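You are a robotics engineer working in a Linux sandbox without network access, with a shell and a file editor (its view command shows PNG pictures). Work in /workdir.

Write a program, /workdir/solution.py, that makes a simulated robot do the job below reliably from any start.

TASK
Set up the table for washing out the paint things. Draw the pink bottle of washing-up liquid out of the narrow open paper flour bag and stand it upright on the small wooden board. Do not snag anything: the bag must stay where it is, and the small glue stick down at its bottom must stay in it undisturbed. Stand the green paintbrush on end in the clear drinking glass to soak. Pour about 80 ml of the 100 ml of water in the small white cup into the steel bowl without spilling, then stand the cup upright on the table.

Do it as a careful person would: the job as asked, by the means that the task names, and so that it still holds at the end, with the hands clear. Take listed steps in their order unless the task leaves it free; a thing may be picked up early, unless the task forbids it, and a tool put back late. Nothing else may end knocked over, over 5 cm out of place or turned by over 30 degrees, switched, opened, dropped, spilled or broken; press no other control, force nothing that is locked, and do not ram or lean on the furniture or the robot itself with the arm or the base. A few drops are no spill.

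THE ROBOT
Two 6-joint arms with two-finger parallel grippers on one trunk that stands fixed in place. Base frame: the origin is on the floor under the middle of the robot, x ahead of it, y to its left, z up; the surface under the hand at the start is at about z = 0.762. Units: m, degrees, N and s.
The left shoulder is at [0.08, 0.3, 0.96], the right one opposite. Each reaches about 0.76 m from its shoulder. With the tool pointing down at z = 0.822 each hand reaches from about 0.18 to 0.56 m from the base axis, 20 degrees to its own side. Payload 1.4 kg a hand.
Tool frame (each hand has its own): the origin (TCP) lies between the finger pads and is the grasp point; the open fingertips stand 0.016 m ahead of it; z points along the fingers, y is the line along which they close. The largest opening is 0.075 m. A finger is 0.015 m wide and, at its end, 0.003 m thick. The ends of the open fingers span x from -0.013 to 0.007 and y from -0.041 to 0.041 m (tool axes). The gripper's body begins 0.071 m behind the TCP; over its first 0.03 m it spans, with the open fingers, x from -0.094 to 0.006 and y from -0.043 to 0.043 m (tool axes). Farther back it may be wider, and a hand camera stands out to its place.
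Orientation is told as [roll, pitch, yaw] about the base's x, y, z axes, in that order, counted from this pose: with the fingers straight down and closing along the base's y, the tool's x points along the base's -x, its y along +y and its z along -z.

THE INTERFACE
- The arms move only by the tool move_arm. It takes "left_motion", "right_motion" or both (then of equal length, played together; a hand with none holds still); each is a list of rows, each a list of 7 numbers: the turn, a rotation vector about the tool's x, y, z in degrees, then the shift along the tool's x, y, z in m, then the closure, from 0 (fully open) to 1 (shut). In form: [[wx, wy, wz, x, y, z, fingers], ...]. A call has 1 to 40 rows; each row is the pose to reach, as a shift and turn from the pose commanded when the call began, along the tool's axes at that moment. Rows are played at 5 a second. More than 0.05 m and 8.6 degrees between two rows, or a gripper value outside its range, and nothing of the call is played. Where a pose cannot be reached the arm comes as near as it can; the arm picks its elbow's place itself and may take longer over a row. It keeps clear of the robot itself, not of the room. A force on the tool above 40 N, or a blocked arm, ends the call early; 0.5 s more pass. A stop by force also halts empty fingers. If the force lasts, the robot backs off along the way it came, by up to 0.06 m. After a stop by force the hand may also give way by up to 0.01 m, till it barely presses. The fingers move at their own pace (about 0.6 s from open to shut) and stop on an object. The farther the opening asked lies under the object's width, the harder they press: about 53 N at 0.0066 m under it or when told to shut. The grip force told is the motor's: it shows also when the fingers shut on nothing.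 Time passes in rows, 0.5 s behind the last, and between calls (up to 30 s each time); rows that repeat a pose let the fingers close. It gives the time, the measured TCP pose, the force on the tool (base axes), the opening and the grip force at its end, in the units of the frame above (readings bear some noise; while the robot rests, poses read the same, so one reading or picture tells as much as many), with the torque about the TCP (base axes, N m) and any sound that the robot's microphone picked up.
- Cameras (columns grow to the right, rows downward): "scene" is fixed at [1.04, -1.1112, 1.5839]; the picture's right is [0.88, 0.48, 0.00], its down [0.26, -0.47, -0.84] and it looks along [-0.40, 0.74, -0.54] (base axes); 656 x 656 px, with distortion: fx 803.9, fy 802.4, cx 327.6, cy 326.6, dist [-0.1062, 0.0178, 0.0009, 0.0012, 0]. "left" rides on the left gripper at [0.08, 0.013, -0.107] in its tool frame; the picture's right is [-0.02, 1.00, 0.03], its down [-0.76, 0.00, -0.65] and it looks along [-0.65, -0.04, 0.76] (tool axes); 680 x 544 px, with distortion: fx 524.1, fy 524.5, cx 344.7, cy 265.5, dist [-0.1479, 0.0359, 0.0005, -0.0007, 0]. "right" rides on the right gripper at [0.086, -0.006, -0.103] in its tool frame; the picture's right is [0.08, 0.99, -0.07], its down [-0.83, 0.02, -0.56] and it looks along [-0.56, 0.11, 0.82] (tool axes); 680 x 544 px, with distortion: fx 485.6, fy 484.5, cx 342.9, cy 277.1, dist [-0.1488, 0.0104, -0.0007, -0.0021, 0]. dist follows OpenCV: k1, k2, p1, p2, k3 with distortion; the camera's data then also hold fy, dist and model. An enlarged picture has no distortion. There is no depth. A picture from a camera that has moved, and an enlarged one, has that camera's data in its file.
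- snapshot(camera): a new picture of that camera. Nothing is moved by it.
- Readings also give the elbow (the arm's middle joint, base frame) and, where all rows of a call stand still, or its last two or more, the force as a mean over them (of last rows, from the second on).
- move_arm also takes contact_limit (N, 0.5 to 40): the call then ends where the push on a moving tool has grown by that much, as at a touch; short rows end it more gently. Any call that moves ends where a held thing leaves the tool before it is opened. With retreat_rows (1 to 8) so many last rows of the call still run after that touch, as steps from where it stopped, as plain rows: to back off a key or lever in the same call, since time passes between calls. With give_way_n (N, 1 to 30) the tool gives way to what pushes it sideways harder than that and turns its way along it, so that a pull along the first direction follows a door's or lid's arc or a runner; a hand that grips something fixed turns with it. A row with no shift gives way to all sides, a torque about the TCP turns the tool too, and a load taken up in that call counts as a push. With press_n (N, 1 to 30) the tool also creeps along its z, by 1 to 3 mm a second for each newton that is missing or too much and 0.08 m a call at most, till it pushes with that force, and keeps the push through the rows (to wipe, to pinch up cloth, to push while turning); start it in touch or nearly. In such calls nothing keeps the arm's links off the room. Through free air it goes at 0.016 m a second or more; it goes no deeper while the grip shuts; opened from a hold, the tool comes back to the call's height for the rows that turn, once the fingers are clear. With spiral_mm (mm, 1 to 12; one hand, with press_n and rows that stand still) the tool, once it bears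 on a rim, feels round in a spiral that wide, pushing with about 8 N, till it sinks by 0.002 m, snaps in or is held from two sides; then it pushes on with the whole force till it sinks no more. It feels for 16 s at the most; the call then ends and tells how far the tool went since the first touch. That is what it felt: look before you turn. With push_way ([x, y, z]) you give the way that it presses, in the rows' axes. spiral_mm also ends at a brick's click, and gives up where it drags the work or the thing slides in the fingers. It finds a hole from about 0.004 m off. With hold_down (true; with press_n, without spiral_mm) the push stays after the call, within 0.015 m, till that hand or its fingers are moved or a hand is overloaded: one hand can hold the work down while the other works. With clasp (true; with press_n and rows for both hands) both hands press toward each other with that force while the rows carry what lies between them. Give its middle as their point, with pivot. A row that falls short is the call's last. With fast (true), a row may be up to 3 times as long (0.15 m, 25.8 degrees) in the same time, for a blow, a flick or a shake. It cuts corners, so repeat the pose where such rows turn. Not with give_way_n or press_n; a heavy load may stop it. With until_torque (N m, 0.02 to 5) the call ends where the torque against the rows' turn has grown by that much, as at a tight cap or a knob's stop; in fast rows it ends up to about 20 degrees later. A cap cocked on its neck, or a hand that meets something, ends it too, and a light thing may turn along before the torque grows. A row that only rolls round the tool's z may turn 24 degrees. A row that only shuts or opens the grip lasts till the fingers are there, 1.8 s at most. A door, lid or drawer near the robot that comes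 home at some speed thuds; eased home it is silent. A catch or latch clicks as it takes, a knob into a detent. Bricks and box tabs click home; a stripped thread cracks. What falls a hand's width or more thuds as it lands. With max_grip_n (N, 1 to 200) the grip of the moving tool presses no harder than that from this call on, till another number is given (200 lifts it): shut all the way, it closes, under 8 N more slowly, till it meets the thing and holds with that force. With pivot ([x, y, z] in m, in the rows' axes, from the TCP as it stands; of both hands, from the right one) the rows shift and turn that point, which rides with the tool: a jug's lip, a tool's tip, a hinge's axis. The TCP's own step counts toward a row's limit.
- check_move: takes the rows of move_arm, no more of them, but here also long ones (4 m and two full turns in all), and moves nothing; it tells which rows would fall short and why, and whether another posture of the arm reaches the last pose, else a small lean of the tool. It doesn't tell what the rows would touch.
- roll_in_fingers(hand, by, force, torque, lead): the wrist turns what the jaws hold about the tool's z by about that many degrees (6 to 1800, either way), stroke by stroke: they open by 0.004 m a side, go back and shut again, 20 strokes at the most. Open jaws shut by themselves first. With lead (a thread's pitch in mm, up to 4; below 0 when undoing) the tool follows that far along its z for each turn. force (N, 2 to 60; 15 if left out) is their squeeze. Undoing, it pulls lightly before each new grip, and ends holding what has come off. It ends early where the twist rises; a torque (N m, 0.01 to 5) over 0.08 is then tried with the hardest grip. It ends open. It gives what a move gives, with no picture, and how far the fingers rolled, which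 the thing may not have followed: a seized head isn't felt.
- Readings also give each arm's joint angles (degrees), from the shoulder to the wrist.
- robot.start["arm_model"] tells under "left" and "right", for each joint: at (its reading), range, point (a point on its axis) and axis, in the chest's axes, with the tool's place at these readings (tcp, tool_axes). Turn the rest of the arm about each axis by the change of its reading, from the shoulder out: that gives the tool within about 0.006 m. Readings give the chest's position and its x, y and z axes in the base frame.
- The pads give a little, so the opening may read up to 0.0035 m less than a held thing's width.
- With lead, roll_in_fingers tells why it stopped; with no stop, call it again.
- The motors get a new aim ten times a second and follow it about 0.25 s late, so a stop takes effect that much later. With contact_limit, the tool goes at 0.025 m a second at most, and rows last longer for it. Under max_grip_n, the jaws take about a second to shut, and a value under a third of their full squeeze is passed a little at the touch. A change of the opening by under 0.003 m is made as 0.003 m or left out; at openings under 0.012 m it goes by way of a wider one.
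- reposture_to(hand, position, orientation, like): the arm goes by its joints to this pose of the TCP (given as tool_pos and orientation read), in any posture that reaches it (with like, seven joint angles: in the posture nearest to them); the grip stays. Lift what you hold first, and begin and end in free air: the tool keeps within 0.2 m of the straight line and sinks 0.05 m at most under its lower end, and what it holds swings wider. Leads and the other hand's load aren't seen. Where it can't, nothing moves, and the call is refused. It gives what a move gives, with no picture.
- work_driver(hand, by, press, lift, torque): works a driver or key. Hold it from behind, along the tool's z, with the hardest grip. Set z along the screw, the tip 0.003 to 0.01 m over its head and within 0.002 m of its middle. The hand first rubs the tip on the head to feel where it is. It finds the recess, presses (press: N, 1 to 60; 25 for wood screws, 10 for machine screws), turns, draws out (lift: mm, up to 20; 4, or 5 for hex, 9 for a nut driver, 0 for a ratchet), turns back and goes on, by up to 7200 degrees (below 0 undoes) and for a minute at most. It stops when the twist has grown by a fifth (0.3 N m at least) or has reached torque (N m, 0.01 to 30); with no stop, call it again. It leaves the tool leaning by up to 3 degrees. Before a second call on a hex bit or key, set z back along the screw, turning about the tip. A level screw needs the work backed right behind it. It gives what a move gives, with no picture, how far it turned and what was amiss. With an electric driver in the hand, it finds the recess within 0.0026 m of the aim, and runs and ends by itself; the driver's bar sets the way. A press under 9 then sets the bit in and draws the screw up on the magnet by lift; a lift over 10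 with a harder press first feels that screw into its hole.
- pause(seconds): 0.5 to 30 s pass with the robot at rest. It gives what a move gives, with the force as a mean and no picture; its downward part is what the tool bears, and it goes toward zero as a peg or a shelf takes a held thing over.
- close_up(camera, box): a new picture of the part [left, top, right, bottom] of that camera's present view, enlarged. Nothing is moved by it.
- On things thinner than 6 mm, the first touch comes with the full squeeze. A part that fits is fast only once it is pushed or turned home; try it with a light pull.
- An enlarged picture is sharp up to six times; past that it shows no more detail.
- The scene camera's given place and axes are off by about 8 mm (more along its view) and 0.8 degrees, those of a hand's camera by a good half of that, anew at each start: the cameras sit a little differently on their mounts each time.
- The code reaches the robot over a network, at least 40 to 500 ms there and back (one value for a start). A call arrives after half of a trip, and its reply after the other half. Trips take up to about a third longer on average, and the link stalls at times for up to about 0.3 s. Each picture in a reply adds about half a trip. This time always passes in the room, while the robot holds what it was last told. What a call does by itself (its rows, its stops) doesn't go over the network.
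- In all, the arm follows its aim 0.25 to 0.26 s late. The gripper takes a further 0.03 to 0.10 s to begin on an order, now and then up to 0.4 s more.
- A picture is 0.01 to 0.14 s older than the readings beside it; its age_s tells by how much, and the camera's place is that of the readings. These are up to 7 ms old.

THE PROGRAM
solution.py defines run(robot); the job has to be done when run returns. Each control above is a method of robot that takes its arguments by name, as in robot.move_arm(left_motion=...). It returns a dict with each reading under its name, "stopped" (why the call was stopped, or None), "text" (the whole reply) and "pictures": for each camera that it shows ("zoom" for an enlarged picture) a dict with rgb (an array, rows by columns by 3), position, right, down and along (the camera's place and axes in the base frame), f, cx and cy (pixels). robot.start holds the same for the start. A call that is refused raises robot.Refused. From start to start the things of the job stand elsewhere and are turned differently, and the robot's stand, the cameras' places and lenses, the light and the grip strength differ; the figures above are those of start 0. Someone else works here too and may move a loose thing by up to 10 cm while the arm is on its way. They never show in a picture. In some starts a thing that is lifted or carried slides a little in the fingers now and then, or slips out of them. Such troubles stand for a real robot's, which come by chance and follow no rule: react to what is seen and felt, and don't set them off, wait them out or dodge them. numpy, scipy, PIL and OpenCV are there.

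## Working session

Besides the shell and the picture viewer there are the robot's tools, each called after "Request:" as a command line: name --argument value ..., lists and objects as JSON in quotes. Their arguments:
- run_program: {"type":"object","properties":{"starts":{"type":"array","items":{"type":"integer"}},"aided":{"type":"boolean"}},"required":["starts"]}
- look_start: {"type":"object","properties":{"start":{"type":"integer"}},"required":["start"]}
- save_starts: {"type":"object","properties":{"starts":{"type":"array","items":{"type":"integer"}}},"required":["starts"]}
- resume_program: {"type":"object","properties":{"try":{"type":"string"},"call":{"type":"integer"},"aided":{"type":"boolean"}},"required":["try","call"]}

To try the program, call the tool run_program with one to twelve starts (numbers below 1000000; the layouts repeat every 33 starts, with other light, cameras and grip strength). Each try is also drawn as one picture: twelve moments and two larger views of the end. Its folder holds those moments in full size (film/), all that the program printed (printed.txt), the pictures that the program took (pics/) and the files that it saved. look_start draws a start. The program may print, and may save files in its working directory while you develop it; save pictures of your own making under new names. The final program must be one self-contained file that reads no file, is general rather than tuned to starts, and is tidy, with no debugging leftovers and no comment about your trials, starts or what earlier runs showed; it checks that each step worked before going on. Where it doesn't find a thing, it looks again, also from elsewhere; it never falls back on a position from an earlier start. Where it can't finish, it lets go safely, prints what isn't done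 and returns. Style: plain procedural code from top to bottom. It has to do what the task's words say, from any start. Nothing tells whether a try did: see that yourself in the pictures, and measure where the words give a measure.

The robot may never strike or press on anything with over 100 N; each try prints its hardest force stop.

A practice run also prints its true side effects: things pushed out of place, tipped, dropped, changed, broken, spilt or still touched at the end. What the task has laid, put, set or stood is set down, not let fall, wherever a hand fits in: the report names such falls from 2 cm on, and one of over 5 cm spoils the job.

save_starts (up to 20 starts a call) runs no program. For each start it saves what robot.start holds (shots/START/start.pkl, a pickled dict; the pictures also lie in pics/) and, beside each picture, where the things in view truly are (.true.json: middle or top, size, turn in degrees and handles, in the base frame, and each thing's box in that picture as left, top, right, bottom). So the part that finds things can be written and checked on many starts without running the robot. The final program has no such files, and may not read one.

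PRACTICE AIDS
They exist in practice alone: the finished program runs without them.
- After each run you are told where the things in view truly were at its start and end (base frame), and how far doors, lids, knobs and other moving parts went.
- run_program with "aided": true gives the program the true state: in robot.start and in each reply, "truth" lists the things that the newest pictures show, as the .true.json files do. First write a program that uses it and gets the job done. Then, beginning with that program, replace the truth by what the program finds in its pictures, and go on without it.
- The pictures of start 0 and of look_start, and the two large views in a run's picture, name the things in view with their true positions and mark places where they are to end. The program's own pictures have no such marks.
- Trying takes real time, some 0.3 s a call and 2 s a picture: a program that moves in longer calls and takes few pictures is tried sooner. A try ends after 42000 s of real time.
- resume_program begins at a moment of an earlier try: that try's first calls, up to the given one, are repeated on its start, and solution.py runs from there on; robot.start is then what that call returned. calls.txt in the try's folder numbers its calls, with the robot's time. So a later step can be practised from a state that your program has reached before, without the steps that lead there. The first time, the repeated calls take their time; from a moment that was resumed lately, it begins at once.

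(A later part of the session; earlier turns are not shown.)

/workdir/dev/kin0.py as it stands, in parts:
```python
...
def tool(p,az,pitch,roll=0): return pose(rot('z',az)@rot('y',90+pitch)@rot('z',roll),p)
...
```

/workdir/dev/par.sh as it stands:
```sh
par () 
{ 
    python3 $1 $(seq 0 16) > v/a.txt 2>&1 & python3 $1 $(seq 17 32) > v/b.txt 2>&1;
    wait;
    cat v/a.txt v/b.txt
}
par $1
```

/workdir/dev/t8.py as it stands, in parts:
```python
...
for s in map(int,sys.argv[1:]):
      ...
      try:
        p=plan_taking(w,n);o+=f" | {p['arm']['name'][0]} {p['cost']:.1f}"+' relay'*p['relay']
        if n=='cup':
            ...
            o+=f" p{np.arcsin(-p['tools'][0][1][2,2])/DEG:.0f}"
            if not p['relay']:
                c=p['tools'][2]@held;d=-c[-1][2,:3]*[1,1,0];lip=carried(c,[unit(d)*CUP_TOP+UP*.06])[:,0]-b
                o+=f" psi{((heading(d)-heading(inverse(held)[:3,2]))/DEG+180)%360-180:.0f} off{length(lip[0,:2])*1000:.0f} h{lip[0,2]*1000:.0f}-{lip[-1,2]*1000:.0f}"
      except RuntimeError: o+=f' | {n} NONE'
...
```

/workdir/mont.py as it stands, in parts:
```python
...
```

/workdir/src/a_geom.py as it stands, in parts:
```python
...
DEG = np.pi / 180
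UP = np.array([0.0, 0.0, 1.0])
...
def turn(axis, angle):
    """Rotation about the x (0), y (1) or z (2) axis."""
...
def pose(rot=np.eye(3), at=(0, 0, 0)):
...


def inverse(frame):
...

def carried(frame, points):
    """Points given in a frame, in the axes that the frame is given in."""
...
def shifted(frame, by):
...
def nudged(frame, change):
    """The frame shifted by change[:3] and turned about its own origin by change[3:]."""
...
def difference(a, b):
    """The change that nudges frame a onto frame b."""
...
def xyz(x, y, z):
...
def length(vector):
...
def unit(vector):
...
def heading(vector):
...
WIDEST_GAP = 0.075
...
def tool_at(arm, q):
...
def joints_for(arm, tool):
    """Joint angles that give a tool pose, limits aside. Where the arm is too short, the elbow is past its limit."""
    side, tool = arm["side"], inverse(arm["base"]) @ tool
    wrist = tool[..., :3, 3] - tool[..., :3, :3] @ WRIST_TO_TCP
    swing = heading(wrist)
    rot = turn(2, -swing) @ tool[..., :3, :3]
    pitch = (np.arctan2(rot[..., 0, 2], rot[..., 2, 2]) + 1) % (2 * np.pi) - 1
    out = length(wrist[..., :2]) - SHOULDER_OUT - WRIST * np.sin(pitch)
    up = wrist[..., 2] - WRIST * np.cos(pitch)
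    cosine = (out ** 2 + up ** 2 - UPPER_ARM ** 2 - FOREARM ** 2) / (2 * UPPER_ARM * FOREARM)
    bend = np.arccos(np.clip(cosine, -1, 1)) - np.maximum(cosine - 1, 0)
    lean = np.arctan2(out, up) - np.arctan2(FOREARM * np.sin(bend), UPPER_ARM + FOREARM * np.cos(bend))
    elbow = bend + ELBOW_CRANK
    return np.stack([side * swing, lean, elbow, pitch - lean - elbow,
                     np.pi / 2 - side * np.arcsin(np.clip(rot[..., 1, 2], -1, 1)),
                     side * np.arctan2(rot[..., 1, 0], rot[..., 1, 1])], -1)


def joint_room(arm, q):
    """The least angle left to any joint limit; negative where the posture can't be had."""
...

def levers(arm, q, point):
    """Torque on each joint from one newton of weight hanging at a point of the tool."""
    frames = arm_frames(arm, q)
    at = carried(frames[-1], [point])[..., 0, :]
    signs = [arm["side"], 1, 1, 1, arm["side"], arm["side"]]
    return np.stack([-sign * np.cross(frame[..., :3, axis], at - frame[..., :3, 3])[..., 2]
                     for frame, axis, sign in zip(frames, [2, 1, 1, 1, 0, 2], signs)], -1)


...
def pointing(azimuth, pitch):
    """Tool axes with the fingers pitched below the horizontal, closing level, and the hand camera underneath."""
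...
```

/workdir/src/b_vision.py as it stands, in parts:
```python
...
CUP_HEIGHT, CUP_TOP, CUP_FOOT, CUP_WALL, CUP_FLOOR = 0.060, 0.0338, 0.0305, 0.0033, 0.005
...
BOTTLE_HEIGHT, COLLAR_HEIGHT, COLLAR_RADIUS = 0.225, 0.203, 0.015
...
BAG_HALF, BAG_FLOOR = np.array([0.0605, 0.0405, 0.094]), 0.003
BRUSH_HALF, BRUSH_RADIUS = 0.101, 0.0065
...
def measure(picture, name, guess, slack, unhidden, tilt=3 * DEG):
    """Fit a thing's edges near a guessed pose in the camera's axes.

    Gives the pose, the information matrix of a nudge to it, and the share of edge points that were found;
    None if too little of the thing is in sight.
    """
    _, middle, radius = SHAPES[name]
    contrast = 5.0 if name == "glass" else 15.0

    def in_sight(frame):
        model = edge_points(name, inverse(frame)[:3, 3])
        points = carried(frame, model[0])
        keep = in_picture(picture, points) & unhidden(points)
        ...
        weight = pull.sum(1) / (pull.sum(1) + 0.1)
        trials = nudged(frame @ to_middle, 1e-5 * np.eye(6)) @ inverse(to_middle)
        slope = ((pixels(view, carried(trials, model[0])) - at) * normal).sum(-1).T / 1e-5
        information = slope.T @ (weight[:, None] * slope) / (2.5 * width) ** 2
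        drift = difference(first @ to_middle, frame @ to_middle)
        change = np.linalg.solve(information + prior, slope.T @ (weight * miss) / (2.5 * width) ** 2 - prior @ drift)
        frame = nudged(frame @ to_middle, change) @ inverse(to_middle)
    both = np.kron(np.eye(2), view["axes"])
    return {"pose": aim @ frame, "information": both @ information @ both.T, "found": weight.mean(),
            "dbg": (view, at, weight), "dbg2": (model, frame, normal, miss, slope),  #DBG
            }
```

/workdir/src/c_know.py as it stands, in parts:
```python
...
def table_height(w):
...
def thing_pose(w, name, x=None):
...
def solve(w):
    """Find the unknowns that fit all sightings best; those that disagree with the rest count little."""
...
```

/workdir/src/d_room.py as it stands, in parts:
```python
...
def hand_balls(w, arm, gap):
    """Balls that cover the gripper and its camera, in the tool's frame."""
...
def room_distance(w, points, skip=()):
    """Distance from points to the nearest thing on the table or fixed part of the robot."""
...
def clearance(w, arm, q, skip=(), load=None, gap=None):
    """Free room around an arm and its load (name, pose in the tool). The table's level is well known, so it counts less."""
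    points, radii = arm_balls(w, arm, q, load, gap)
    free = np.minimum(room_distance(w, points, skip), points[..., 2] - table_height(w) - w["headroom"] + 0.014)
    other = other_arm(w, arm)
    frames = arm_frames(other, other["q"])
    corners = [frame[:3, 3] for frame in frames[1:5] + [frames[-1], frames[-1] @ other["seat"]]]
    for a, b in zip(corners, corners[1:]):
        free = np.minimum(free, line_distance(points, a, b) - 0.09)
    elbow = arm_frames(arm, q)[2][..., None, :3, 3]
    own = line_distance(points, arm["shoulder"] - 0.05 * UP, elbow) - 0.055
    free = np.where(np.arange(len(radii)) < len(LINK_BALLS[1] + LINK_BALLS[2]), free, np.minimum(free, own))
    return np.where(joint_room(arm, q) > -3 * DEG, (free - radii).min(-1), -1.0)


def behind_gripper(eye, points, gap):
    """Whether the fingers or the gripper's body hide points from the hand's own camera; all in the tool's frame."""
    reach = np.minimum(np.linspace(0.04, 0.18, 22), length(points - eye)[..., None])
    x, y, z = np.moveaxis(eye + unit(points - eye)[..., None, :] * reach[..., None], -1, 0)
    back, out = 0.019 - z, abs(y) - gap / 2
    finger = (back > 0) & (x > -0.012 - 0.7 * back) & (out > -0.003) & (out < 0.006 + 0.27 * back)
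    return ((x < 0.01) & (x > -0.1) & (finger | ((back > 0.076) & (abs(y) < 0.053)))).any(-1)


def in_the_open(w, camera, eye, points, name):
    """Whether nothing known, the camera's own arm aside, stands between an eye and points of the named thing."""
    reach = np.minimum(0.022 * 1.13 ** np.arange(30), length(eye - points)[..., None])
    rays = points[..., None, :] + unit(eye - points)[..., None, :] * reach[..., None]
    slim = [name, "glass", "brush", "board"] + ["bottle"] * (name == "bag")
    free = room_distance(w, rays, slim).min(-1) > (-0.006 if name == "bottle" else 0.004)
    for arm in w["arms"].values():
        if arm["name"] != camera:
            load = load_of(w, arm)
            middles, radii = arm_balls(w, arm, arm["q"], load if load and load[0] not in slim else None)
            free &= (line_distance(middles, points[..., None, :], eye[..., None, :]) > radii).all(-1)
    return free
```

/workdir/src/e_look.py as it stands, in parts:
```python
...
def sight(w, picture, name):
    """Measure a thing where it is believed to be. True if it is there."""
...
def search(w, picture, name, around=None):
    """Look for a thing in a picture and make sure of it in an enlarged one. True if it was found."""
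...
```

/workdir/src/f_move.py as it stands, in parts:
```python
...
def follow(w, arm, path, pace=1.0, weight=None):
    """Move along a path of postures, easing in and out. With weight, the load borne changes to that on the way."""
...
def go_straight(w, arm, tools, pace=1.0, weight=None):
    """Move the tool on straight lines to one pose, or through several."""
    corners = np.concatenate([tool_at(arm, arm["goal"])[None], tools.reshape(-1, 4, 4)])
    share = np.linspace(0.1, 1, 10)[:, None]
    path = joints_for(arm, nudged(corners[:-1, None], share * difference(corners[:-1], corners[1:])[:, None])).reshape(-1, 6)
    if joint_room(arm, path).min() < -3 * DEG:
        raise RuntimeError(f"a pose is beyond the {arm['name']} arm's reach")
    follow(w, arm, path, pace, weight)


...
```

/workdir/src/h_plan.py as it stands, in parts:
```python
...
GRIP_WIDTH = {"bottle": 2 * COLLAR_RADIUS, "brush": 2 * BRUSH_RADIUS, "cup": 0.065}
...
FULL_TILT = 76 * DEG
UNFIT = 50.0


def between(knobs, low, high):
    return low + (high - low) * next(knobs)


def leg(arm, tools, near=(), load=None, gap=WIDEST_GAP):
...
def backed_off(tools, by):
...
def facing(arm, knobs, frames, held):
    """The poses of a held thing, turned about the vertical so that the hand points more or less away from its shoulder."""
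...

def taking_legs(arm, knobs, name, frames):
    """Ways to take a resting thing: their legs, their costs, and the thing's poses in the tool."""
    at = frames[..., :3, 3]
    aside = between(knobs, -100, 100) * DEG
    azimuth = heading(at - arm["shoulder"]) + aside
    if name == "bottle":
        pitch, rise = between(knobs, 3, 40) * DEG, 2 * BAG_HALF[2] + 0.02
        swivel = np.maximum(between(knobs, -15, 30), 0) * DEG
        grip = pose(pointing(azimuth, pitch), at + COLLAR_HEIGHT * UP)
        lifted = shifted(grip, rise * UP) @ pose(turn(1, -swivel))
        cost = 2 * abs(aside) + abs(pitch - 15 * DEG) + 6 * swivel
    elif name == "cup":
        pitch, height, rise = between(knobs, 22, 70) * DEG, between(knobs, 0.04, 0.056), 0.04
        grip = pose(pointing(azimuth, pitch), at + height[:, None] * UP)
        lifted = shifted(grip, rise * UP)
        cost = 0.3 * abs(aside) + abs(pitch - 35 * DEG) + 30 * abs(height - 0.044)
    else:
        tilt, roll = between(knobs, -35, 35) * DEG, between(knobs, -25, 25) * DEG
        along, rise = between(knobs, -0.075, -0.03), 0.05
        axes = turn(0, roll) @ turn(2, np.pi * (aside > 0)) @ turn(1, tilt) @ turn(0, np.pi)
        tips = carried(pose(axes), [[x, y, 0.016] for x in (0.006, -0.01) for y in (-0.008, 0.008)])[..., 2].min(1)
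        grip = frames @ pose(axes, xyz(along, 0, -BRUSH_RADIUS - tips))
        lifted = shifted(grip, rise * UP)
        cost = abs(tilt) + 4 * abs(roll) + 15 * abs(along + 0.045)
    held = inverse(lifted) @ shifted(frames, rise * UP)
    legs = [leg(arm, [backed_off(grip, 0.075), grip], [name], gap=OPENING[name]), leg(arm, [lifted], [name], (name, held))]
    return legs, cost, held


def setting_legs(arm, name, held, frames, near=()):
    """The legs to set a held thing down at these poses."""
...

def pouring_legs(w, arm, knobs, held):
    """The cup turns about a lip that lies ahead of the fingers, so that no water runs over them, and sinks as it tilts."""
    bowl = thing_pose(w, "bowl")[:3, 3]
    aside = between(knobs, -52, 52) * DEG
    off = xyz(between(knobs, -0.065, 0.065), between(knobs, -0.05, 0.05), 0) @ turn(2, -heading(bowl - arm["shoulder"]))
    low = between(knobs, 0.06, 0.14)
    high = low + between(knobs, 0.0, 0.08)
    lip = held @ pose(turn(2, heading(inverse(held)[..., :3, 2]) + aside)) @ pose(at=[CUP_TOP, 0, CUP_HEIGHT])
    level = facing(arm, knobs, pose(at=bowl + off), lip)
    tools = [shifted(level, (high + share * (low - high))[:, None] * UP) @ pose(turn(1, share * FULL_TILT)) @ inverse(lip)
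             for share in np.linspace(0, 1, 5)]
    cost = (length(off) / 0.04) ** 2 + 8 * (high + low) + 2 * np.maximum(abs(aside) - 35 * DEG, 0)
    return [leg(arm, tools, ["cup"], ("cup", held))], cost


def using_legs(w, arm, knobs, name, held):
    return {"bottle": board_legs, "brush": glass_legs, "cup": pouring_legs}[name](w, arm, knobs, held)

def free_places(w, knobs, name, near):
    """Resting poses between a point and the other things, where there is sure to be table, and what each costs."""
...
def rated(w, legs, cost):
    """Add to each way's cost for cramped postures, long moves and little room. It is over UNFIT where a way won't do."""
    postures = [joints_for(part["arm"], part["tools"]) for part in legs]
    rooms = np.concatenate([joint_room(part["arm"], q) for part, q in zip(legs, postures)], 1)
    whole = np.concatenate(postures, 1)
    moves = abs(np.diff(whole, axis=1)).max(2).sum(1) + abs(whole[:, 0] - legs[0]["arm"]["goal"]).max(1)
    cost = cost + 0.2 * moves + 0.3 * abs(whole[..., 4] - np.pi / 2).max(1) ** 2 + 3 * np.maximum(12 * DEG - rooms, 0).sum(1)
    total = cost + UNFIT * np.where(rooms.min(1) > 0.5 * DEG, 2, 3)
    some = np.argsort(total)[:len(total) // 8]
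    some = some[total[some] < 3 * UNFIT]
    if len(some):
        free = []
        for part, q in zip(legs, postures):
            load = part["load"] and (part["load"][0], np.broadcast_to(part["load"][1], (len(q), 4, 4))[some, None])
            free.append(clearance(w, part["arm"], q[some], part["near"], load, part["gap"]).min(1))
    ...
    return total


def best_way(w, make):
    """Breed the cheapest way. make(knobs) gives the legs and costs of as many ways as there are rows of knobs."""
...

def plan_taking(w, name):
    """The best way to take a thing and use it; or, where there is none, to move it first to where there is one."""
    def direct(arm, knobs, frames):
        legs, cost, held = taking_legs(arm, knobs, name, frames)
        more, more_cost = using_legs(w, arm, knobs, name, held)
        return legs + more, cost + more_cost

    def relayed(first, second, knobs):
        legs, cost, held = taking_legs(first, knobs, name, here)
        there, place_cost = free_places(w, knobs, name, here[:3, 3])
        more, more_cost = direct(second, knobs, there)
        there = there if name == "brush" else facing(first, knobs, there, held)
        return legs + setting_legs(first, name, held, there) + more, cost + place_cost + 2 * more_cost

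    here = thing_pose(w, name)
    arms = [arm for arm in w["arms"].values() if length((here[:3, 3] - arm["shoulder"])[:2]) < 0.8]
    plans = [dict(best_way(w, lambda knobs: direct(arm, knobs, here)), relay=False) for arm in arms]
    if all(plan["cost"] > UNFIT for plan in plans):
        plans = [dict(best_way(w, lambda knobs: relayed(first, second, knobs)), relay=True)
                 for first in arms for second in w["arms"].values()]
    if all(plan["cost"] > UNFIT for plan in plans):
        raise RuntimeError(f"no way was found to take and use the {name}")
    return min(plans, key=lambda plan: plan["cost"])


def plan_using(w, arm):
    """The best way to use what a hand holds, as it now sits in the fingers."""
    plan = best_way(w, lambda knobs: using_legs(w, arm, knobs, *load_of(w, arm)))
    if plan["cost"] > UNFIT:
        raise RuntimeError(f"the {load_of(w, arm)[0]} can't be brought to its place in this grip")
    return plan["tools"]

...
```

```bash
cd /workdir && cp -r src /tmp/src_v7 && python3 - <<'E'
import re
def sub(f,a,b,n=1):
    s=open('src/'+f).read(); assert s.count(a)>=1,(f,a); assert n==0 or s.count(a)==n,(f,a,s.count(a)); open('src/'+f,'w').write(s.replace(a,b))
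def subdef(f,name,new):
    s=open('src/'+f).read(); m=re.search(r'^def '+name+r'\(.*?(?=^\S|\Z)',s[s.index('def '+name+'('):].replace('\n','\n'),re.S|re.M)
open('dev/ed.py','w').write('''import re,glob
def _find(t):
    r=[f for f in sorted(glob.glob('/workdir/src/*.py')) if t in open(f).read()];assert len(r)==1,(t,r);return r[0]
def sub(a,b):
    f=_find(a);s=open(f).read();assert s.count(a)==1,(a,s.count(a));open(f,'w').write(s.replace(a,b))
def redef(name,new):
    f=_find('\\ndef '+name+'(');s=open(f).read();i=s.index('\\ndef '+name+'(')+1;m=re.search(r'\\n\\n\\n(?=\\S)',s[i:]);j=i+m.start() if m else len(s.rstrip('\\n'))
    open(f,'w').write(s[:i]+new.strip('\\n')+s[j:] if new else s[:i-3]+s[j:])
''')
E
cat > /tmp/e.py <<'E'
exec(open('/workdir/dev/ed.py').read())
sub('''"""Joint angles that give a tool pose, limits aside. Where the arm is too short, the elbow is past its limit."""''','''"""Joint angles that give a tool pose, limits aside. Where the arm is too short, it is stretched toward the pose."""''')
sub('''np.arccos(np.clip(cosine, -1, 1)) - np.maximum(cosine - 1, 0)''','''np.arccos(np.clip(cosine, -1, 0.99))''')
sub('''def levers(arm''','''def room_at(arm, tools):
    """The joint room at tool poses, less a degree for each millimetre that the arm is too short."""
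    q = joints_for(arm, tools)
    return joint_room(arm, q) - 1000 * DEG * length((tool_at(arm, q) - tools)[..., :3, 3])


def levers(arm''')
sub('''    return {"pose": aim @ frame, "information": both @ information @ both.T, "found": weight.mean(),''','''    spare = 3 * np.eye(2)
    by_direction = np.linalg.solve(normal.T @ normal + spare, normal.T @ (weight[:, None] * normal) + spare / 2)
    found = min(weight.mean(), 0.25 + np.linalg.eigvals(by_direction).real.min())
    return {"pose": aim @ frame, "information": both @ information @ both.T, "found": found,
            "mean": weight.mean(),  #DBG''')
sub('''and the share of edge points that were found;
    None if too little of the thing is in sight.''','''and the share of edge points that were found
    (less if those that run one way are missing); None if too little of the thing is in sight.''')
sub('''    free = np.minimum(room_distance(w, points, skip), points[..., 2] - table_height(w) - w["headroom"] + 0.014)
''','''    height = points[..., 2] - table_height(w) - w["headroom"]
    free = np.minimum(room_distance(w, points, skip), height + 0.014 + 3 * np.minimum(height - radii, 0))
''')
sub('''(-0.006 if name == "bottle" else 0.004)''','''(0.0 if name == "bottle" else 0.004)''')
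sub('''    path = joints_for(arm, nudged(corners[:-1, None], share * difference(corners[:-1], corners[1:])[:, None])).reshape(-1, 6)
    if joint_room(arm, path).min() < -3 * DEG:
        raise RuntimeError(f"a pose is beyond the {arm['name']} arm's reach")
    follow(w, arm, path, pace, weight)''','''    line = nudged(corners[:-1, None], share * difference(corners[:-1], corners[1:])[:, None]).reshape(-1, 4, 4)
    if room_at(arm, line).min() < -3 * DEG:
        raise RuntimeError(f"a pose is beyond the {arm['name']} arm's reach")
    follow(w, arm, joints_for(arm, line), pace, weight)''')

redef('taking_legs','''
def in_bag(w):
    """Whether the bottle stands in the bag."""
    return "bag" in w["things"] and length((thing_pose(w, "bag") - thing_pose(w, "bottle"))[:2, 3]) < 0.045


def taking_legs(w, arm, knobs, name, frames):
    """Ways to take a resting thing: their legs, their costs, and the thing's poses in the tool."""
    at = frames[..., :3, 3]
    aside = between(knobs, -100, 100) * DEG
    azimuth = heading(at - arm["shoulder"]) + aside
    rise, swivel = 0.04 * UP, 0.0
    if name == "bottle":
        pitch = between(knobs, -3, 40) * DEG
        grip = pose(pointing(azimuth, pitch), at + COLLAR_HEIGHT * UP)
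        cost = 2 * abs(aside) + abs(pitch - 15 * DEG)
        if in_bag(w):
            swivel, strain = np.maximum(between(knobs, -15, 30), 0) * DEG, np.maximum(between(knobs, -0.5, 1), 0)[:, None]
            inward = unit((thing_pose(w, "bag")[:3, 3] - at) * [1, 1, 0])
            rise = (2 * BAG_HALF[2] + 0.02 - 0.014 * strain) * UP + (0.006 + 0.014 * strain) * inward
            rise += 0.004 * strain * unit(arm["shoulder"] - at)
            cost += 6 * swivel + strain[:, 0]
    elif name == "cup":
        pitch, height = between(knobs, 22, 70) * DEG, between(knobs, 0.04, 0.056)
        grip = pose(pointing(azimuth, pitch), at + height[:, None] * UP)
        cost = 0.3 * abs(aside) + abs(pitch - 35 * DEG) + 30 * abs(height - 0.044)
    else:
        tilt, roll, along = between(knobs, -35, 35) * DEG, between(knobs, -25, 25) * DEG, between(knobs, -0.075, -0.03)
        axes = turn(0, roll) @ turn(2, np.pi * (aside > 0)) @ turn(1, tilt) @ turn(0, np.pi)
        tips = carried(pose(axes), [[x, y, 0.016] for x in (0.006, -0.01) for y in (-0.008, 0.008)])[..., 2].min(1)
        grip = frames @ pose(axes, xyz(along, 0, -BRUSH_RADIUS - tips))
        cost = abs(tilt) + 4 * abs(roll) + 15 * abs(along + 0.045)
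    lifted = shifted(grip, rise) @ pose(turn(1, -swivel))
    held = inverse(lifted) @ shifted(frames, rise)
    gap = 0.016 if name == "brush" else WIDEST_GAP
    return [leg(arm, [backed_off(grip, 0.075), grip], [name], gap=gap), leg(arm, [lifted], [name], (name, held))], cost, held


def sliding_legs(arm, knobs, frame):
    """Ways to pinch a cup that is all but out of reach by its rim and slide it nearer; their costs; where it then is."""
    away = turn(2, heading(frame[:3, 3] - arm["shoulder"]))
    short = between(knobs, 0.0, 0.03)
    grip = pose(away, frame[:3, 3]) @ pose(pointing(0, between(knobs, 15, 35) * DEG), xyz(-short, 0, between(knobs, 0.05, 0.065)))
    pull = xyz(between(knobs, -0.08, -0.02), between(knobs, -0.05, 0.05), 0) @ away.T
    there = shifted(grip, pull)
    legs = [leg(arm, [backed_off(grip, 0.075), grip], ["cup"]), leg(arm, [there], ["cup"], ("cup", inverse(grip) @ frame)),
            leg(arm, [backed_off(there, 0.05)], ["cup"])]
    return legs, 300 * short, shifted(frame, pull)
''')
redef('pouring_legs','''
def pouring_legs(w, arm, knobs, held):
    """The cup turns about a lip from which no water runs over the hand, and sinks as it tilts."""
    bowl = thing_pose(w, "bowl")[:3, 3]
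    away = turn(2, heading(bowl - arm["shoulder"]))
    aside = between(knobs, -np.pi, np.pi)
    off = xyz(between(knobs, -0.065, 0.065), between(knobs, -0.05, 0.05), between(knobs, 0.06, 0.17))
    drop, back = between(knobs, -0.04, 0.08), np.maximum(between(knobs, -0.05, 0.1), 0)
    lip = held @ pose(turn(2, heading(inverse(held)[..., :3, 2]) + aside)) @ pose(at=[CUP_TOP, 0, CUP_HEIGHT])
    level = facing(arm, knobs, pose(at=bowl + off @ away.T), lip)
    tools = [shifted(level, xyz(-back * (share == 0), 0, (1 - share) * drop) @ away.T)
             @ pose(turn(1, share * FULL_TILT)) @ inverse(lip) for share in np.linspace(0, 1, 5)]
    balls = hand_balls(w, arm, GRIP_WIDTH["cup"])
    dry = np.min([length(carried(lip, STREAM) - ball[:3]).min(-1) - ball[3] for ball in balls[balls[:, 0] > -0.02]], 0)
    cost = (length(off[:, :2]) / 0.04) ** 2 + 16 * off[:, 2] + 8 * abs(drop) + 5 * back + 0.5 * (abs(aside) > np.pi / 2)
    return [leg(arm, tools, ["cup"], ("cup", held))], cost + 80 * np.maximum(0.016 - dry, 0) + UNFIT * (dry < 0.006)
''')
sub('''UNFIT = 50.0
''','''UNFIT = 50.0

# Points that the water may pass, in the axes of the cup's lip, for several tilts and speeds.
STREAM = np.array([xyz(speed * np.sqrt(fall / 4.9), 0, -fall) @ turn(1, tilt * DEG) for tilt in (28, 45, 70)
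                   for speed in (0.0, 0.25) for fall in (0.005, 0.015, 0.03, 0.05, 0.08, 0.11)])
''')
sub('''    rooms = np.concatenate([joint_room(part["arm"], q) for part, q in zip(legs, postures)], 1)''','''    rooms = np.concatenate([room_at(part["arm"], part["tools"]) for part in legs], 1)''')
sub('''rooms.min(1) > 0.5 * DEG''','''rooms.min(1) > 3 * DEG''')
redef('plan_taking','''
def plan_taking(w, name):
    """The best way to take a thing and use it; or, where there is none, to move it first to where there is one."""
    def direct(arm, knobs, frames):
        legs, cost, held = taking_legs(w, arm, knobs, name, frames)
        more, more_cost = using_legs(w, arm, knobs, name, held)
        return legs + more, cost + more_cost

    def relayed(first, second, knobs):
        legs, cost, held = taking_legs(w, first, knobs, name, here)
        there, place_cost = free_places(w, knobs, name, here[:3, 3])
        more, more_cost = direct(second, knobs, there)
        there = there if name == "brush" else facing(first, knobs, there, held)
        return legs + setting_legs(first, name, held, there) + more, cost + place_cost + 2 * more_cost

    def slid(first, second, knobs):
        legs, cost, there = sliding_legs(first, knobs, here)
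        more, more_cost = direct(second, knobs, there)
        return legs + more, cost + more_cost

    here = thing_pose(w, name)
    arms = [arm for arm in w["arms"].values() if length((here[:3, 3] - arm["shoulder"])[:2]) < 0.8]
    plans = [dict(best_way(w, lambda knobs: direct(arm, knobs, here)), kind="direct") for arm in arms]
    for kind, make in [("relay", relayed)] + [("slide", slid)] * (name == "cup"):
        if all(plan["cost"] > UNFIT for plan in plans):
            plans = [dict(best_way(w, lambda knobs: make(first, second, knobs)), kind=kind)
                     for first in arms for second in w["arms"].values()]
    if all(plan["cost"] > UNFIT for plan in plans):
        raise RuntimeError(f"no way was found to take and use the {name}")
    return min(plans, key=lambda plan: plan["cost"])
''')
E
python3 /tmp/e.py && sed -i "s/+' relay'\*p\['relay'\]/+' '+p['kind'].replace('direct','')/; s/if not p\['relay'\]:/if p['kind']=='slide': o+=f' at{inverse(held)[:3,3]*1000}'\n            if p['kind']=='direct':/" dev/t8.py && bash dev/par.sh dev/t8.py
```

```text
 0 | l 2.0  | r 5.6 relay | r 5.9 slide p29 at[ 0.   -0.   54.15] 19s
 1 | r 2.0  | r 1.7  | r 2.9  p35 psi-35 off10 h136-87 2s
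 2 | l 2.0  | r 1.9  | r 3.2  p38 psi-79 off6 h107-103 4s
 3 | r 2.0  | r 1.6  | r 3.3  p31 psi26 off3 h110-81 3s
 4 | l 2.0  | r 2.1  | r 2.5  p35 psi-19 off9 h97-81 3s
 5 | l 2.0  | r 3.2  | r 10.0 slide p18 at[12.56 -6.87 64.98] 7s
 6 | l 2.0  | r 2.4  | r 3.0  p32 psi39 off6 h117-100 4s
 7 | l 2.0  | r 1.6  | r 3.3  p35 psi80 off32 h112-104 2s
 8 | r 2.0  | r 1.6  | r 3.0  p30 psi-31 off8 h104-76 3s
 9 | l 2.0  | r 2.2  | l 10.1 relay p32 7s
10 | r 2.1  | r 2.2  | r 2.8  p35 psi38 off3 h102-85 3s
11 | l 2.1  | l 1.7  | r 3.9  p36 psi78 off3 h102-101 3s
12 | r 2.0  | r 6.7 relay | r 2.6  p40 psi-29 off5 h98-91 5s
13 | l 2.1  | l 4.9  | r 4.5 slide p25 at[ 0. -0. 65.] 8s
14 | l 2.1  | l 2.0  | r 3.2  p32 psi-31 off2 h112-78 3s
15 | r 2.0  | r 1.6  | r 3.3  p37 psi80 off3 h104-101 3s
16 | l 2.0  | r 2.6  | r 3.1  p39 psi-79 off2 h127-97 3s
17 | l 2.0  | r 3.1  | cup NONE 11s
18 | l 5.3  | l 2.5  | r 2.7  p35 psi29 off7 h104-80 3s
19 | r 2.0  | r 2.2  | r 3.0  p33 psi-37 off17 h97-86 3s
20 | l 2.0  | r 1.7  | r 3.5  p35 psi-80 off2 h114-87 3s
21 | l 2.0  | r 2.0  | r 2.8  p35 psi80 off4 h103-97 2s
22 | l 2.0  | r 1.6  | r 3.3  p35 psi80 off1 h108-93 3s
23 | r 2.0  | r 2.1  | r 2.9  p32 psi37 off3 h108-82 3s
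24 | r 2.0  | r 1.6  | r 2.7  p36 psi39 off4 h98-87 4s
25 | l 2.0  | r 2.0  | r 3.1  p38 psi-39 off9 h110-93 3s
26 | l 2.2  | l 1.9  | r 3.5  p50 psi79 off19 h105-104 3s
27 | l 2.2  | r 3.2  | r 3.5  p26 psi36 off8 h102-78 3s
28 | l 2.2  | r 1.5  | r 3.5  p35 psi-80 off1 h99-85 3s
29 | l 2.1  | r 5.9 relay | r 14.5 relay p33 10s
30 | l 2.1  | l 1.6  | r 2.9  p33 psi-38 off17 h102-85 3s
31 | l 2.0  | l 4.0  | r 4.7  p25 psi50 off10 h97-81 3s
32 | l 2.0  | r 1.6  | r 3.4  p35 psi-81 off2 h105-89 2s
```

```bash
cd /workdir && cat dev/exp3.py | cut -c1-260 | tail -30; tail -5 runs/005_start0/printed.txt | cut -c1-400; ls runs/005_start0/pics | grep png | tr '\n' ' '
```

```text
    T=truths(robot.start);w['things']={n:tpose(t,n) for n,t in T.items()};w['table']=T['bowl']['foot_top_z'][0]
    for h in SIDE: w[h]=dict(closure=0.,weight=0.,hook=np.zeros(3),way=np.zeros(6),drag=np.array([-FRICTION,FRICTION]))
    take_readings(w,robot.start)
    for h in SIDE:
        a=w[h];a['order']=a['goal']=a['read'];a['mount']=inverse(a['told'])@told_camera(robot.start['pictures'][h])
    park=np.array([-35,-10,85,50,90,0])*DEG
    for h in SIDE: go_straight(w,h,shifted(tool_of(w,h),.09*UP))
    travel(w,'right',park)
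    for h in SIDE:
        p=robot.start['pictures'][h];a=w[h]
        q=w['dice'].uniform([-30,-10,25,-70,30,-115],[70,90,140,85,150,115],(40000,6))*DEG
        cam=inverse(tool_at(h,q)@a['mount']);n=0
        for name in ('cup','bowl','glass','board','brush','bottle'):
            c=carried(w['things'][name],[SHAPES[name][1]]);X=carried(cam,c)[:,0];uv=pixels(p,X);m=.7*SHAPES[name][2]/np.maximum(X[:,2],.01)*p['f']
            ok=(X[:,2]>.12)&(length(X)<.55)&(uv[:,1]>m)&(((uv[:,1]<230-m*.3)&(uv[:,0]>m)&(uv[:,0]<680-m))|((abs(uv[:,0]-340)<110-m*.5)&(uv[:,1]<430-m)))
            eye=inverse(cam)[:,:3,3];ray=c+(eye-c)[:,None]*np.linspace(.05,.9,12)[:,None]
            n=n+(ok&(thing_distance(ray,'bag',w['things']['bag']).min(1)>(0 if name=='bottle' else .02)))
        q=q[n>=2];q=q[clearance(w,h,q)>.04];log(h,len(q))
        pick=[0]
        for i in range(13): pick.append(length((q[:,None]-q[pick])*[1,1.5,1.5,1,1,.5]).min(1).argmax())
        q=list(q[pick])
        while q:
            g=q.pop(int(abs(np.array(q)-a['goal']).max(1).argmin()));t=_time.process_time()
            ok=travel(w,h,g);log(ok,_time.process_time()-t,1000*difference(tool_of(w,h),tool_at(h,g))[:3])
            if ok:
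                settle(w,h,tries=2);log('    ',1000*difference(tool_of(w,h),tool_at(h,g))[:3])
                log_pic(w,h,robot.snapshot(camera=h))
        travel(w,h,park)
    log_pic(w,'scene',robot.snapshot(camera='scene'))
    log_save()
STOP stopped in row 13 (left hand): the force on the tool changed by as much as was asked; the commanded pose now lies on the row's line, as far along as the tool got []
STOP stopped in row 4 (right hand): the force on the tool changed by as much as was asked; the commanded pose now lies on the row's line, as far along as the tool got []
000_left.png 000_right.png 000_scene.png 013_zoom.png 017_left.png 022_left.png 023_zoom.png 025_left.png 028_left.png 029_zoom.png 032_left.png 033_zoom.png 036_left.png 039_zoom.png 042_right.png 046_right.png 049_right.png 051_right.png 053_right.png 059_right.png 060_zoom.png 063_right.png 064_zoom.png 068_right.png 069_zoom.png 073_right.png 074_zoom.png 078_right.png 079_zoom.png 088_right.png 089_zoom.png 
```

```bash
cd /workdir && tail -22 dev/exp2.py | cut -c1-240; P=runs/005_start0/pics; python3 mont.py 5 360 $P/060_zoom.png $P/064_zoom.png $P/069_zoom.png $P/074_zoom.png $P/089_zoom.png $P/059_right.png $P/063_right.png $P/068_right.png $P/073_right.png $P/078_right.png
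```

```text
    c=np.array(bd['centre']);az=np.degrees(np.arctan2(c[1]-.3,c[0]-.06))
    G=tool([c[0]-.02,c[1],zt+.214],az,10)
    line(h,tool([.64,.2,zt+.40],az,10));line(h,sh(G,[0,0,.04]));snap(h);r=zoom(G[:3,3]+[0,0,-.07],.15,'bottle');log(tr(r,'washing'),S['r']['left_tool_pos'],err(h))
    r=line(h,sh(G,[0,0,-.01]),v=.005,contact_limit=8);log('set',r['left_tool_pos'],r['left_force'],r['stopped'])
    r=snap(h);log(tr(r,'washing'))
    play(h,[S[h]['cmd']],grip=0.);line(h,sh(G,[-.08,0,.05]));r=zoom(G[:3,3]+[0,0,-.09],.15,'bottle');log(tr(r,'washing'))
    h='right'
    c=np.array(cup['centre']);az=np.degrees(np.arctan2(c[1]+.3,c[0]-.06))
    G=tool([c[0],c[1],zt+.04],az,45)
    jmove(h,sh(G,[-.02,0,.12]));snap(h,tag='precup');line(h,sh(G,[0,0,.05]),v=.015);settle(h,sh(G,[0,0,.05]));snap(h,tag='precup')
    r=line(h,sh(S[h]['cmd'],[0,0,-.05]),v=.005,contact_limit=10);snap(h)
    r=play(h,[S[h]['cmd']],grip=1.,max_grip_n=25);log('grip',r['right_finger_gap'],r['right_finger_force'],r['right_tool_pos']);r=snap(h);log(tr(r,'cup'))
    line(h,sh(G,[0,0,.14]),v=.015);r=snap(h);log(tr(r,'cup'),S['r']['right_tool_pos'])
    c=np.array(bowl['centre']);A=tool([c[0]-.09,c[1]+.03,zt+.17],0,45);A0=sh(A,[-.04,0,0])
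    line(h,A0,v=.015)
    ax=rot('z',-25)@[1,0,0]
    for t in (30,45,55,62,66):
        T=A.copy();T[:3,:3]=Rot.from_rotvec(ax*t,degrees=True).as_matrix()@A[:3,:3];T[0,3]+=.03*min(1,t/45)
        line(h,T,w=2.5);r=robot.pause(seconds=1.5);snap(h);r=zoom(T[:3,3]-[0,0,.05],.13);log(t,ik(h,T),tr(r,'cup'),tr(r,'bowl'),err(h))
    line(h,A0,w=4);line(h,sh(G,[0,0,.14]),v=.02);line(h,sh(G,[0,0,.02]),v=.02)
    r=line(h,sh(G,[0,0,-.01]),v=.005,contact_limit=6);play(h,[S[h]['cmd']],grip=0.);line(h,sh(G,[0,0,.14]),v=.02);snap(h);zoom(cup['centre'],.06)
    save()
```

View /workdir/v/m.jpg

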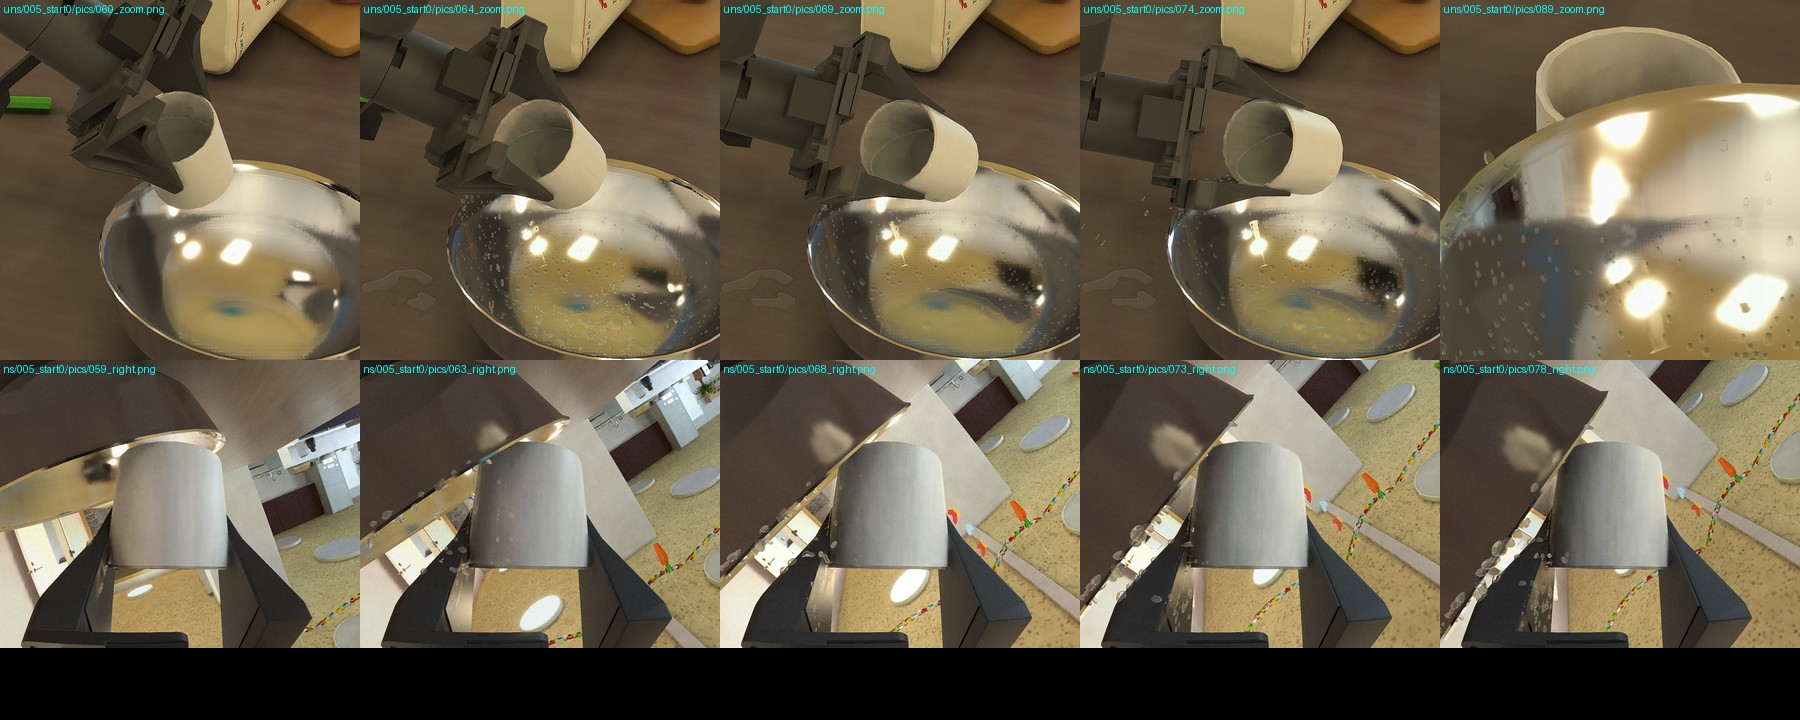

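```bash
cd /workdir && cat > /tmp/e.py <<'E'
exec(open('/workdir/dev/ed.py').read())
redef('behind_gripper','''
def gripper_distance(points, gap):
    """How far, at least, points in the tool's frame are from its wedge-shaped fingers and its body."""
    x, y, z = np.moveaxis(points, -1, 0)
    back, out = 0.016 - z, abs(y) - gap / 2
    finger = np.max([-back, -0.82 * (x + 0.009) - 0.57 * back, -out, out - 0.003 - 0.26 * back], 0)
    body = np.maximum(0.076 - back, abs(y) - 0.05)
    return np.maximum(np.minimum(finger, body), abs(x + 0.045) - 0.052)


def behind_gripper(eye, points, gap):
    """Whether the gripper hides points from the hand's own camera; all in the tool's frame."""
    reach = np.minimum(np.linspace(0.04, 0.18, 22), length(points - eye)[..., None])
    return gripper_distance(eye + unit(points - eye)[..., None, :] * reach[..., None], gap).min(-1) < 0.003
''')
sub('''    balls = hand_balls(w, arm, GRIP_WIDTH["cup"])
    dry = np.min([length(carried(lip, STREAM) - ball[:3]).min(-1) - ball[3] for ball in balls[balls[:, 0] > -0.02]], 0)
''','''    stream = carried(lip, STREAM)
    dry = np.minimum(gripper_distance(stream, GRIP_WIDTH["cup"]), stream[..., 2] + 0.06).min(-1)
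''')
sub('''80 * np.maximum(0.016 - dry, 0) + UNFIT * (dry < 0.006)''','''150 * np.maximum(0.014 - dry, 0) + UNFIT * (dry < 0.005)''')
sub('''    aside = between(knobs, -np.pi, np.pi)
    off = xyz(between(knobs, -0.065''','''    aside = between(knobs, -90, 90) * DEG
    off = xyz(between(knobs, -0.065''')
sub(''' + 5 * back + 0.5 * (abs(aside) > np.pi / 2)''',''' + 5 * back''')
sub('''between(knobs, 22, 70) * DEG, between(knobs, 0.04, 0.056)''','''between(knobs, 22, 70) * DEG, between(knobs, 0.027, 0.056)''')
sub('''30 * abs(height - 0.044)''','''30 * abs(height - 0.038)''')
sub('''    short = between(knobs, 0.0, 0.03)
    grip = pose(away, frame[:3, 3]) @ pose(pointing(0, between(knobs, 15, 35) * DEG), xyz(-short, 0, between(knobs, 0.05, 0.065)))''','''    short, height, pitch = between(knobs, 0.0, 0.03), between(knobs, 0.045, 0.065), between(knobs, 15, 35) * DEG
    grip = pose(away, frame[:3, 3]) @ pose(pointing(0, pitch), xyz(-short, 0, height))''')
sub('''return legs, 300 * short, ''','''return legs, 200 * short + 60 * height, ''')
E
python3 /tmp/e.py; sed -i 's/o+=f" psi/o+=f" z{inverse(held)[2,3]*1000:.0f} psi/' dev/t8.py;  bash dev/par.sh dev/t8.py
```

```text
 0 | l 2.0  | r 5.6 relay | cup NONE 16s
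 1 | r 2.0  | r 1.7  | r 2.6  p35 z38 psi-44 off7 h132-81 2s
 2 | l 2.0  | r 1.9  | r 2.8  p36 z38 psi41 off4 h110-81 4s
 3 | r 2.0  | r 1.6  | r 3.1  p36 z37 psi44 off2 h124-88 2s
 4 | l 2.0  | r 2.1  | r 2.5  p36 z38 psi-26 off7 h102-79 3s
 5 | l 2.0  | r 3.2  | r 12.7 slide p17 at[10.85 -5.93 65.  ] 6s
 6 | l 2.0  | r 2.4  | r 2.8  p35 z38 psi-44 off6 h110-66 3s
 7 | l 2.0  | r 1.6  | r 3.4  p35 z31 psi50 off11 h114-78 3s
 8 | r 2.0  | r 1.6  | r 2.8  p35 z38 psi41 off5 h104-94 3s
 9 | l 2.0  | r 2.2  | cup NONE 11s
10 | r 2.1  | r 2.2  | r 2.7  p38 z37 psi41 off2 h106-85 3s
11 | l 2.1  | l 1.7  | r 3.7  p37 z33 psi48 off9 h107-92 3s
12 | r 2.0  | r 6.7 relay | r 2.5  p36 z38 psi-13 off7 h101-71 6s
13 | l 2.1  | l 4.9  | r 9.8 slide p26 at[-1.18  1.25 55.11] 9s
14 | l 2.1  | l 2.0  | r 3.1  p35 z35 psi-36 off8 h109-78 3s
15 | r 2.0  | r 1.6  | r 2.9  p36 z38 psi-40 off10 h102-92 4s
16 | l 2.0  | r 2.6  | r 3.1  p35 z38 psi-39 off9 h99-64 3s
17 | l 2.0  | r 3.1  | cup NONE 8s
18 | l 5.3  | l 2.5  | r 2.7  p35 z38 psi13 off9 h102-68 2s
19 | r 2.0  | r 2.2  | r 3.0  p37 z32 psi-40 off4 h113-73 3s
20 | l 2.0  | r 1.7  | r 3.5  p35 z35 psi47 off23 h107-97 3s
21 | l 2.0  | r 2.0  | r 3.9  p35 z37 psi53 off32 h125-111 2s
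22 | l 2.0  | r 1.6  | r 3.0  p35 z35 psi-46 off17 h113-88 3s
23 | r 2.0  | r 2.1  | r 2.5  p33 z38 psi42 off8 h109-84 3s
24 | r 2.0  | r 1.6  | r 2.8  p35 z38 psi41 off0 h116-79 3s
25 | l 2.0  | r 2.0  | r 3.2  p37 z33 psi-46 off1 h113-70 3s
26 | l 2.2  | l 1.9  | r 3.0  p36 z38 psi43 off6 h109-91 3s
27 | l 2.2  | r 3.2  | r 3.9  p30 z39 psi-40 off6 h111-84 3s
28 | l 2.2  | r 1.5  | r 3.8  p38 z29 psi52 off20 h130-93 3s
29 | l 2.1  | r 5.9 relay | cup NONE 13s
30 | l 2.1  | l 1.6  | r 2.8  p35 z38 psi-44 off13 h99-95 4s
31 | l 2.0  | l 4.0  | r 10.7 relay p25 9s
32 | l 2.0  | r 1.6  | r 3.2  p35 z38 psi46 off15 h112-97 3s
```

```bash
cd /workdir && cat > dev/t11.py <<'E'
exec(open('/workdir/dev/pre.py').read())
from scipy.spatial import cKDTree
g=np.stack(np.meshgrid(np.arange(-.07,.01,.001),np.arange(.03,.06,.0005),np.arange(-.06,.02,.001)),-1).reshape(-1,3);tr=cKDTree(g[gripper_distance(g,.065)<=0])
for p,h in ((25,.05),(30,.04),(35,.038),(35,.03),(45,.027),(38,.022)):
    held=inverse(pose(pointing(0,p*DEG),h*UP));o=[]
    for a in (30,40,50,60,70,80,90):
        s=carried(held@pose(turn(2,a*DEG))@pose(at=[CUP_TOP,0,CUP_HEIGHT]),STREAM);d=tr.query(s)[0].reshape(3,2,6)
        o.append('%d: %.0f/%.0f/%.0f'%(a,1000*gripper_distance(s,.065).min(),1000*d.min(),1000*d[:,1].min()))
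    print(p,h,*o,sep='   ')
E
python3 dev/t11.py
```

```text
25   0.05   30: 14/20/24   40: 10/14/18   50: 6/8/12   60: 2/2/7   70: -2/0/3   80: -3/0/1   90: -4/0/1
30   0.04   30: 18/22/28   40: 15/16/22   50: 10/10/17   60: 5/5/11   70: 1/1/5   80: -4/0/2   90: -4/0/0
35   0.038   30: 19/23/28   40: 16/17/22   50: 11/11/17   60: 6/6/11   70: 0/1/5   80: -4/0/0   90: -5/0/0
35   0.03   30: 22/26/31   40: 18/20/25   50: 14/14/20   60: 7/9/14   70: 2/3/8   80: -2/0/1   90: -5/0/0
45   0.027   30: 19/24/28   40: 16/18/22   50: 11/12/17   60: 6/7/11   70: 1/1/4   80: -4/0/0   90: -6/0/0
38   0.022   30: 23/27/32   40: 20/22/27   50: 16/16/21   60: 10/11/15   70: 4/4/9   80: -2/0/2   90: -6/0/0
```

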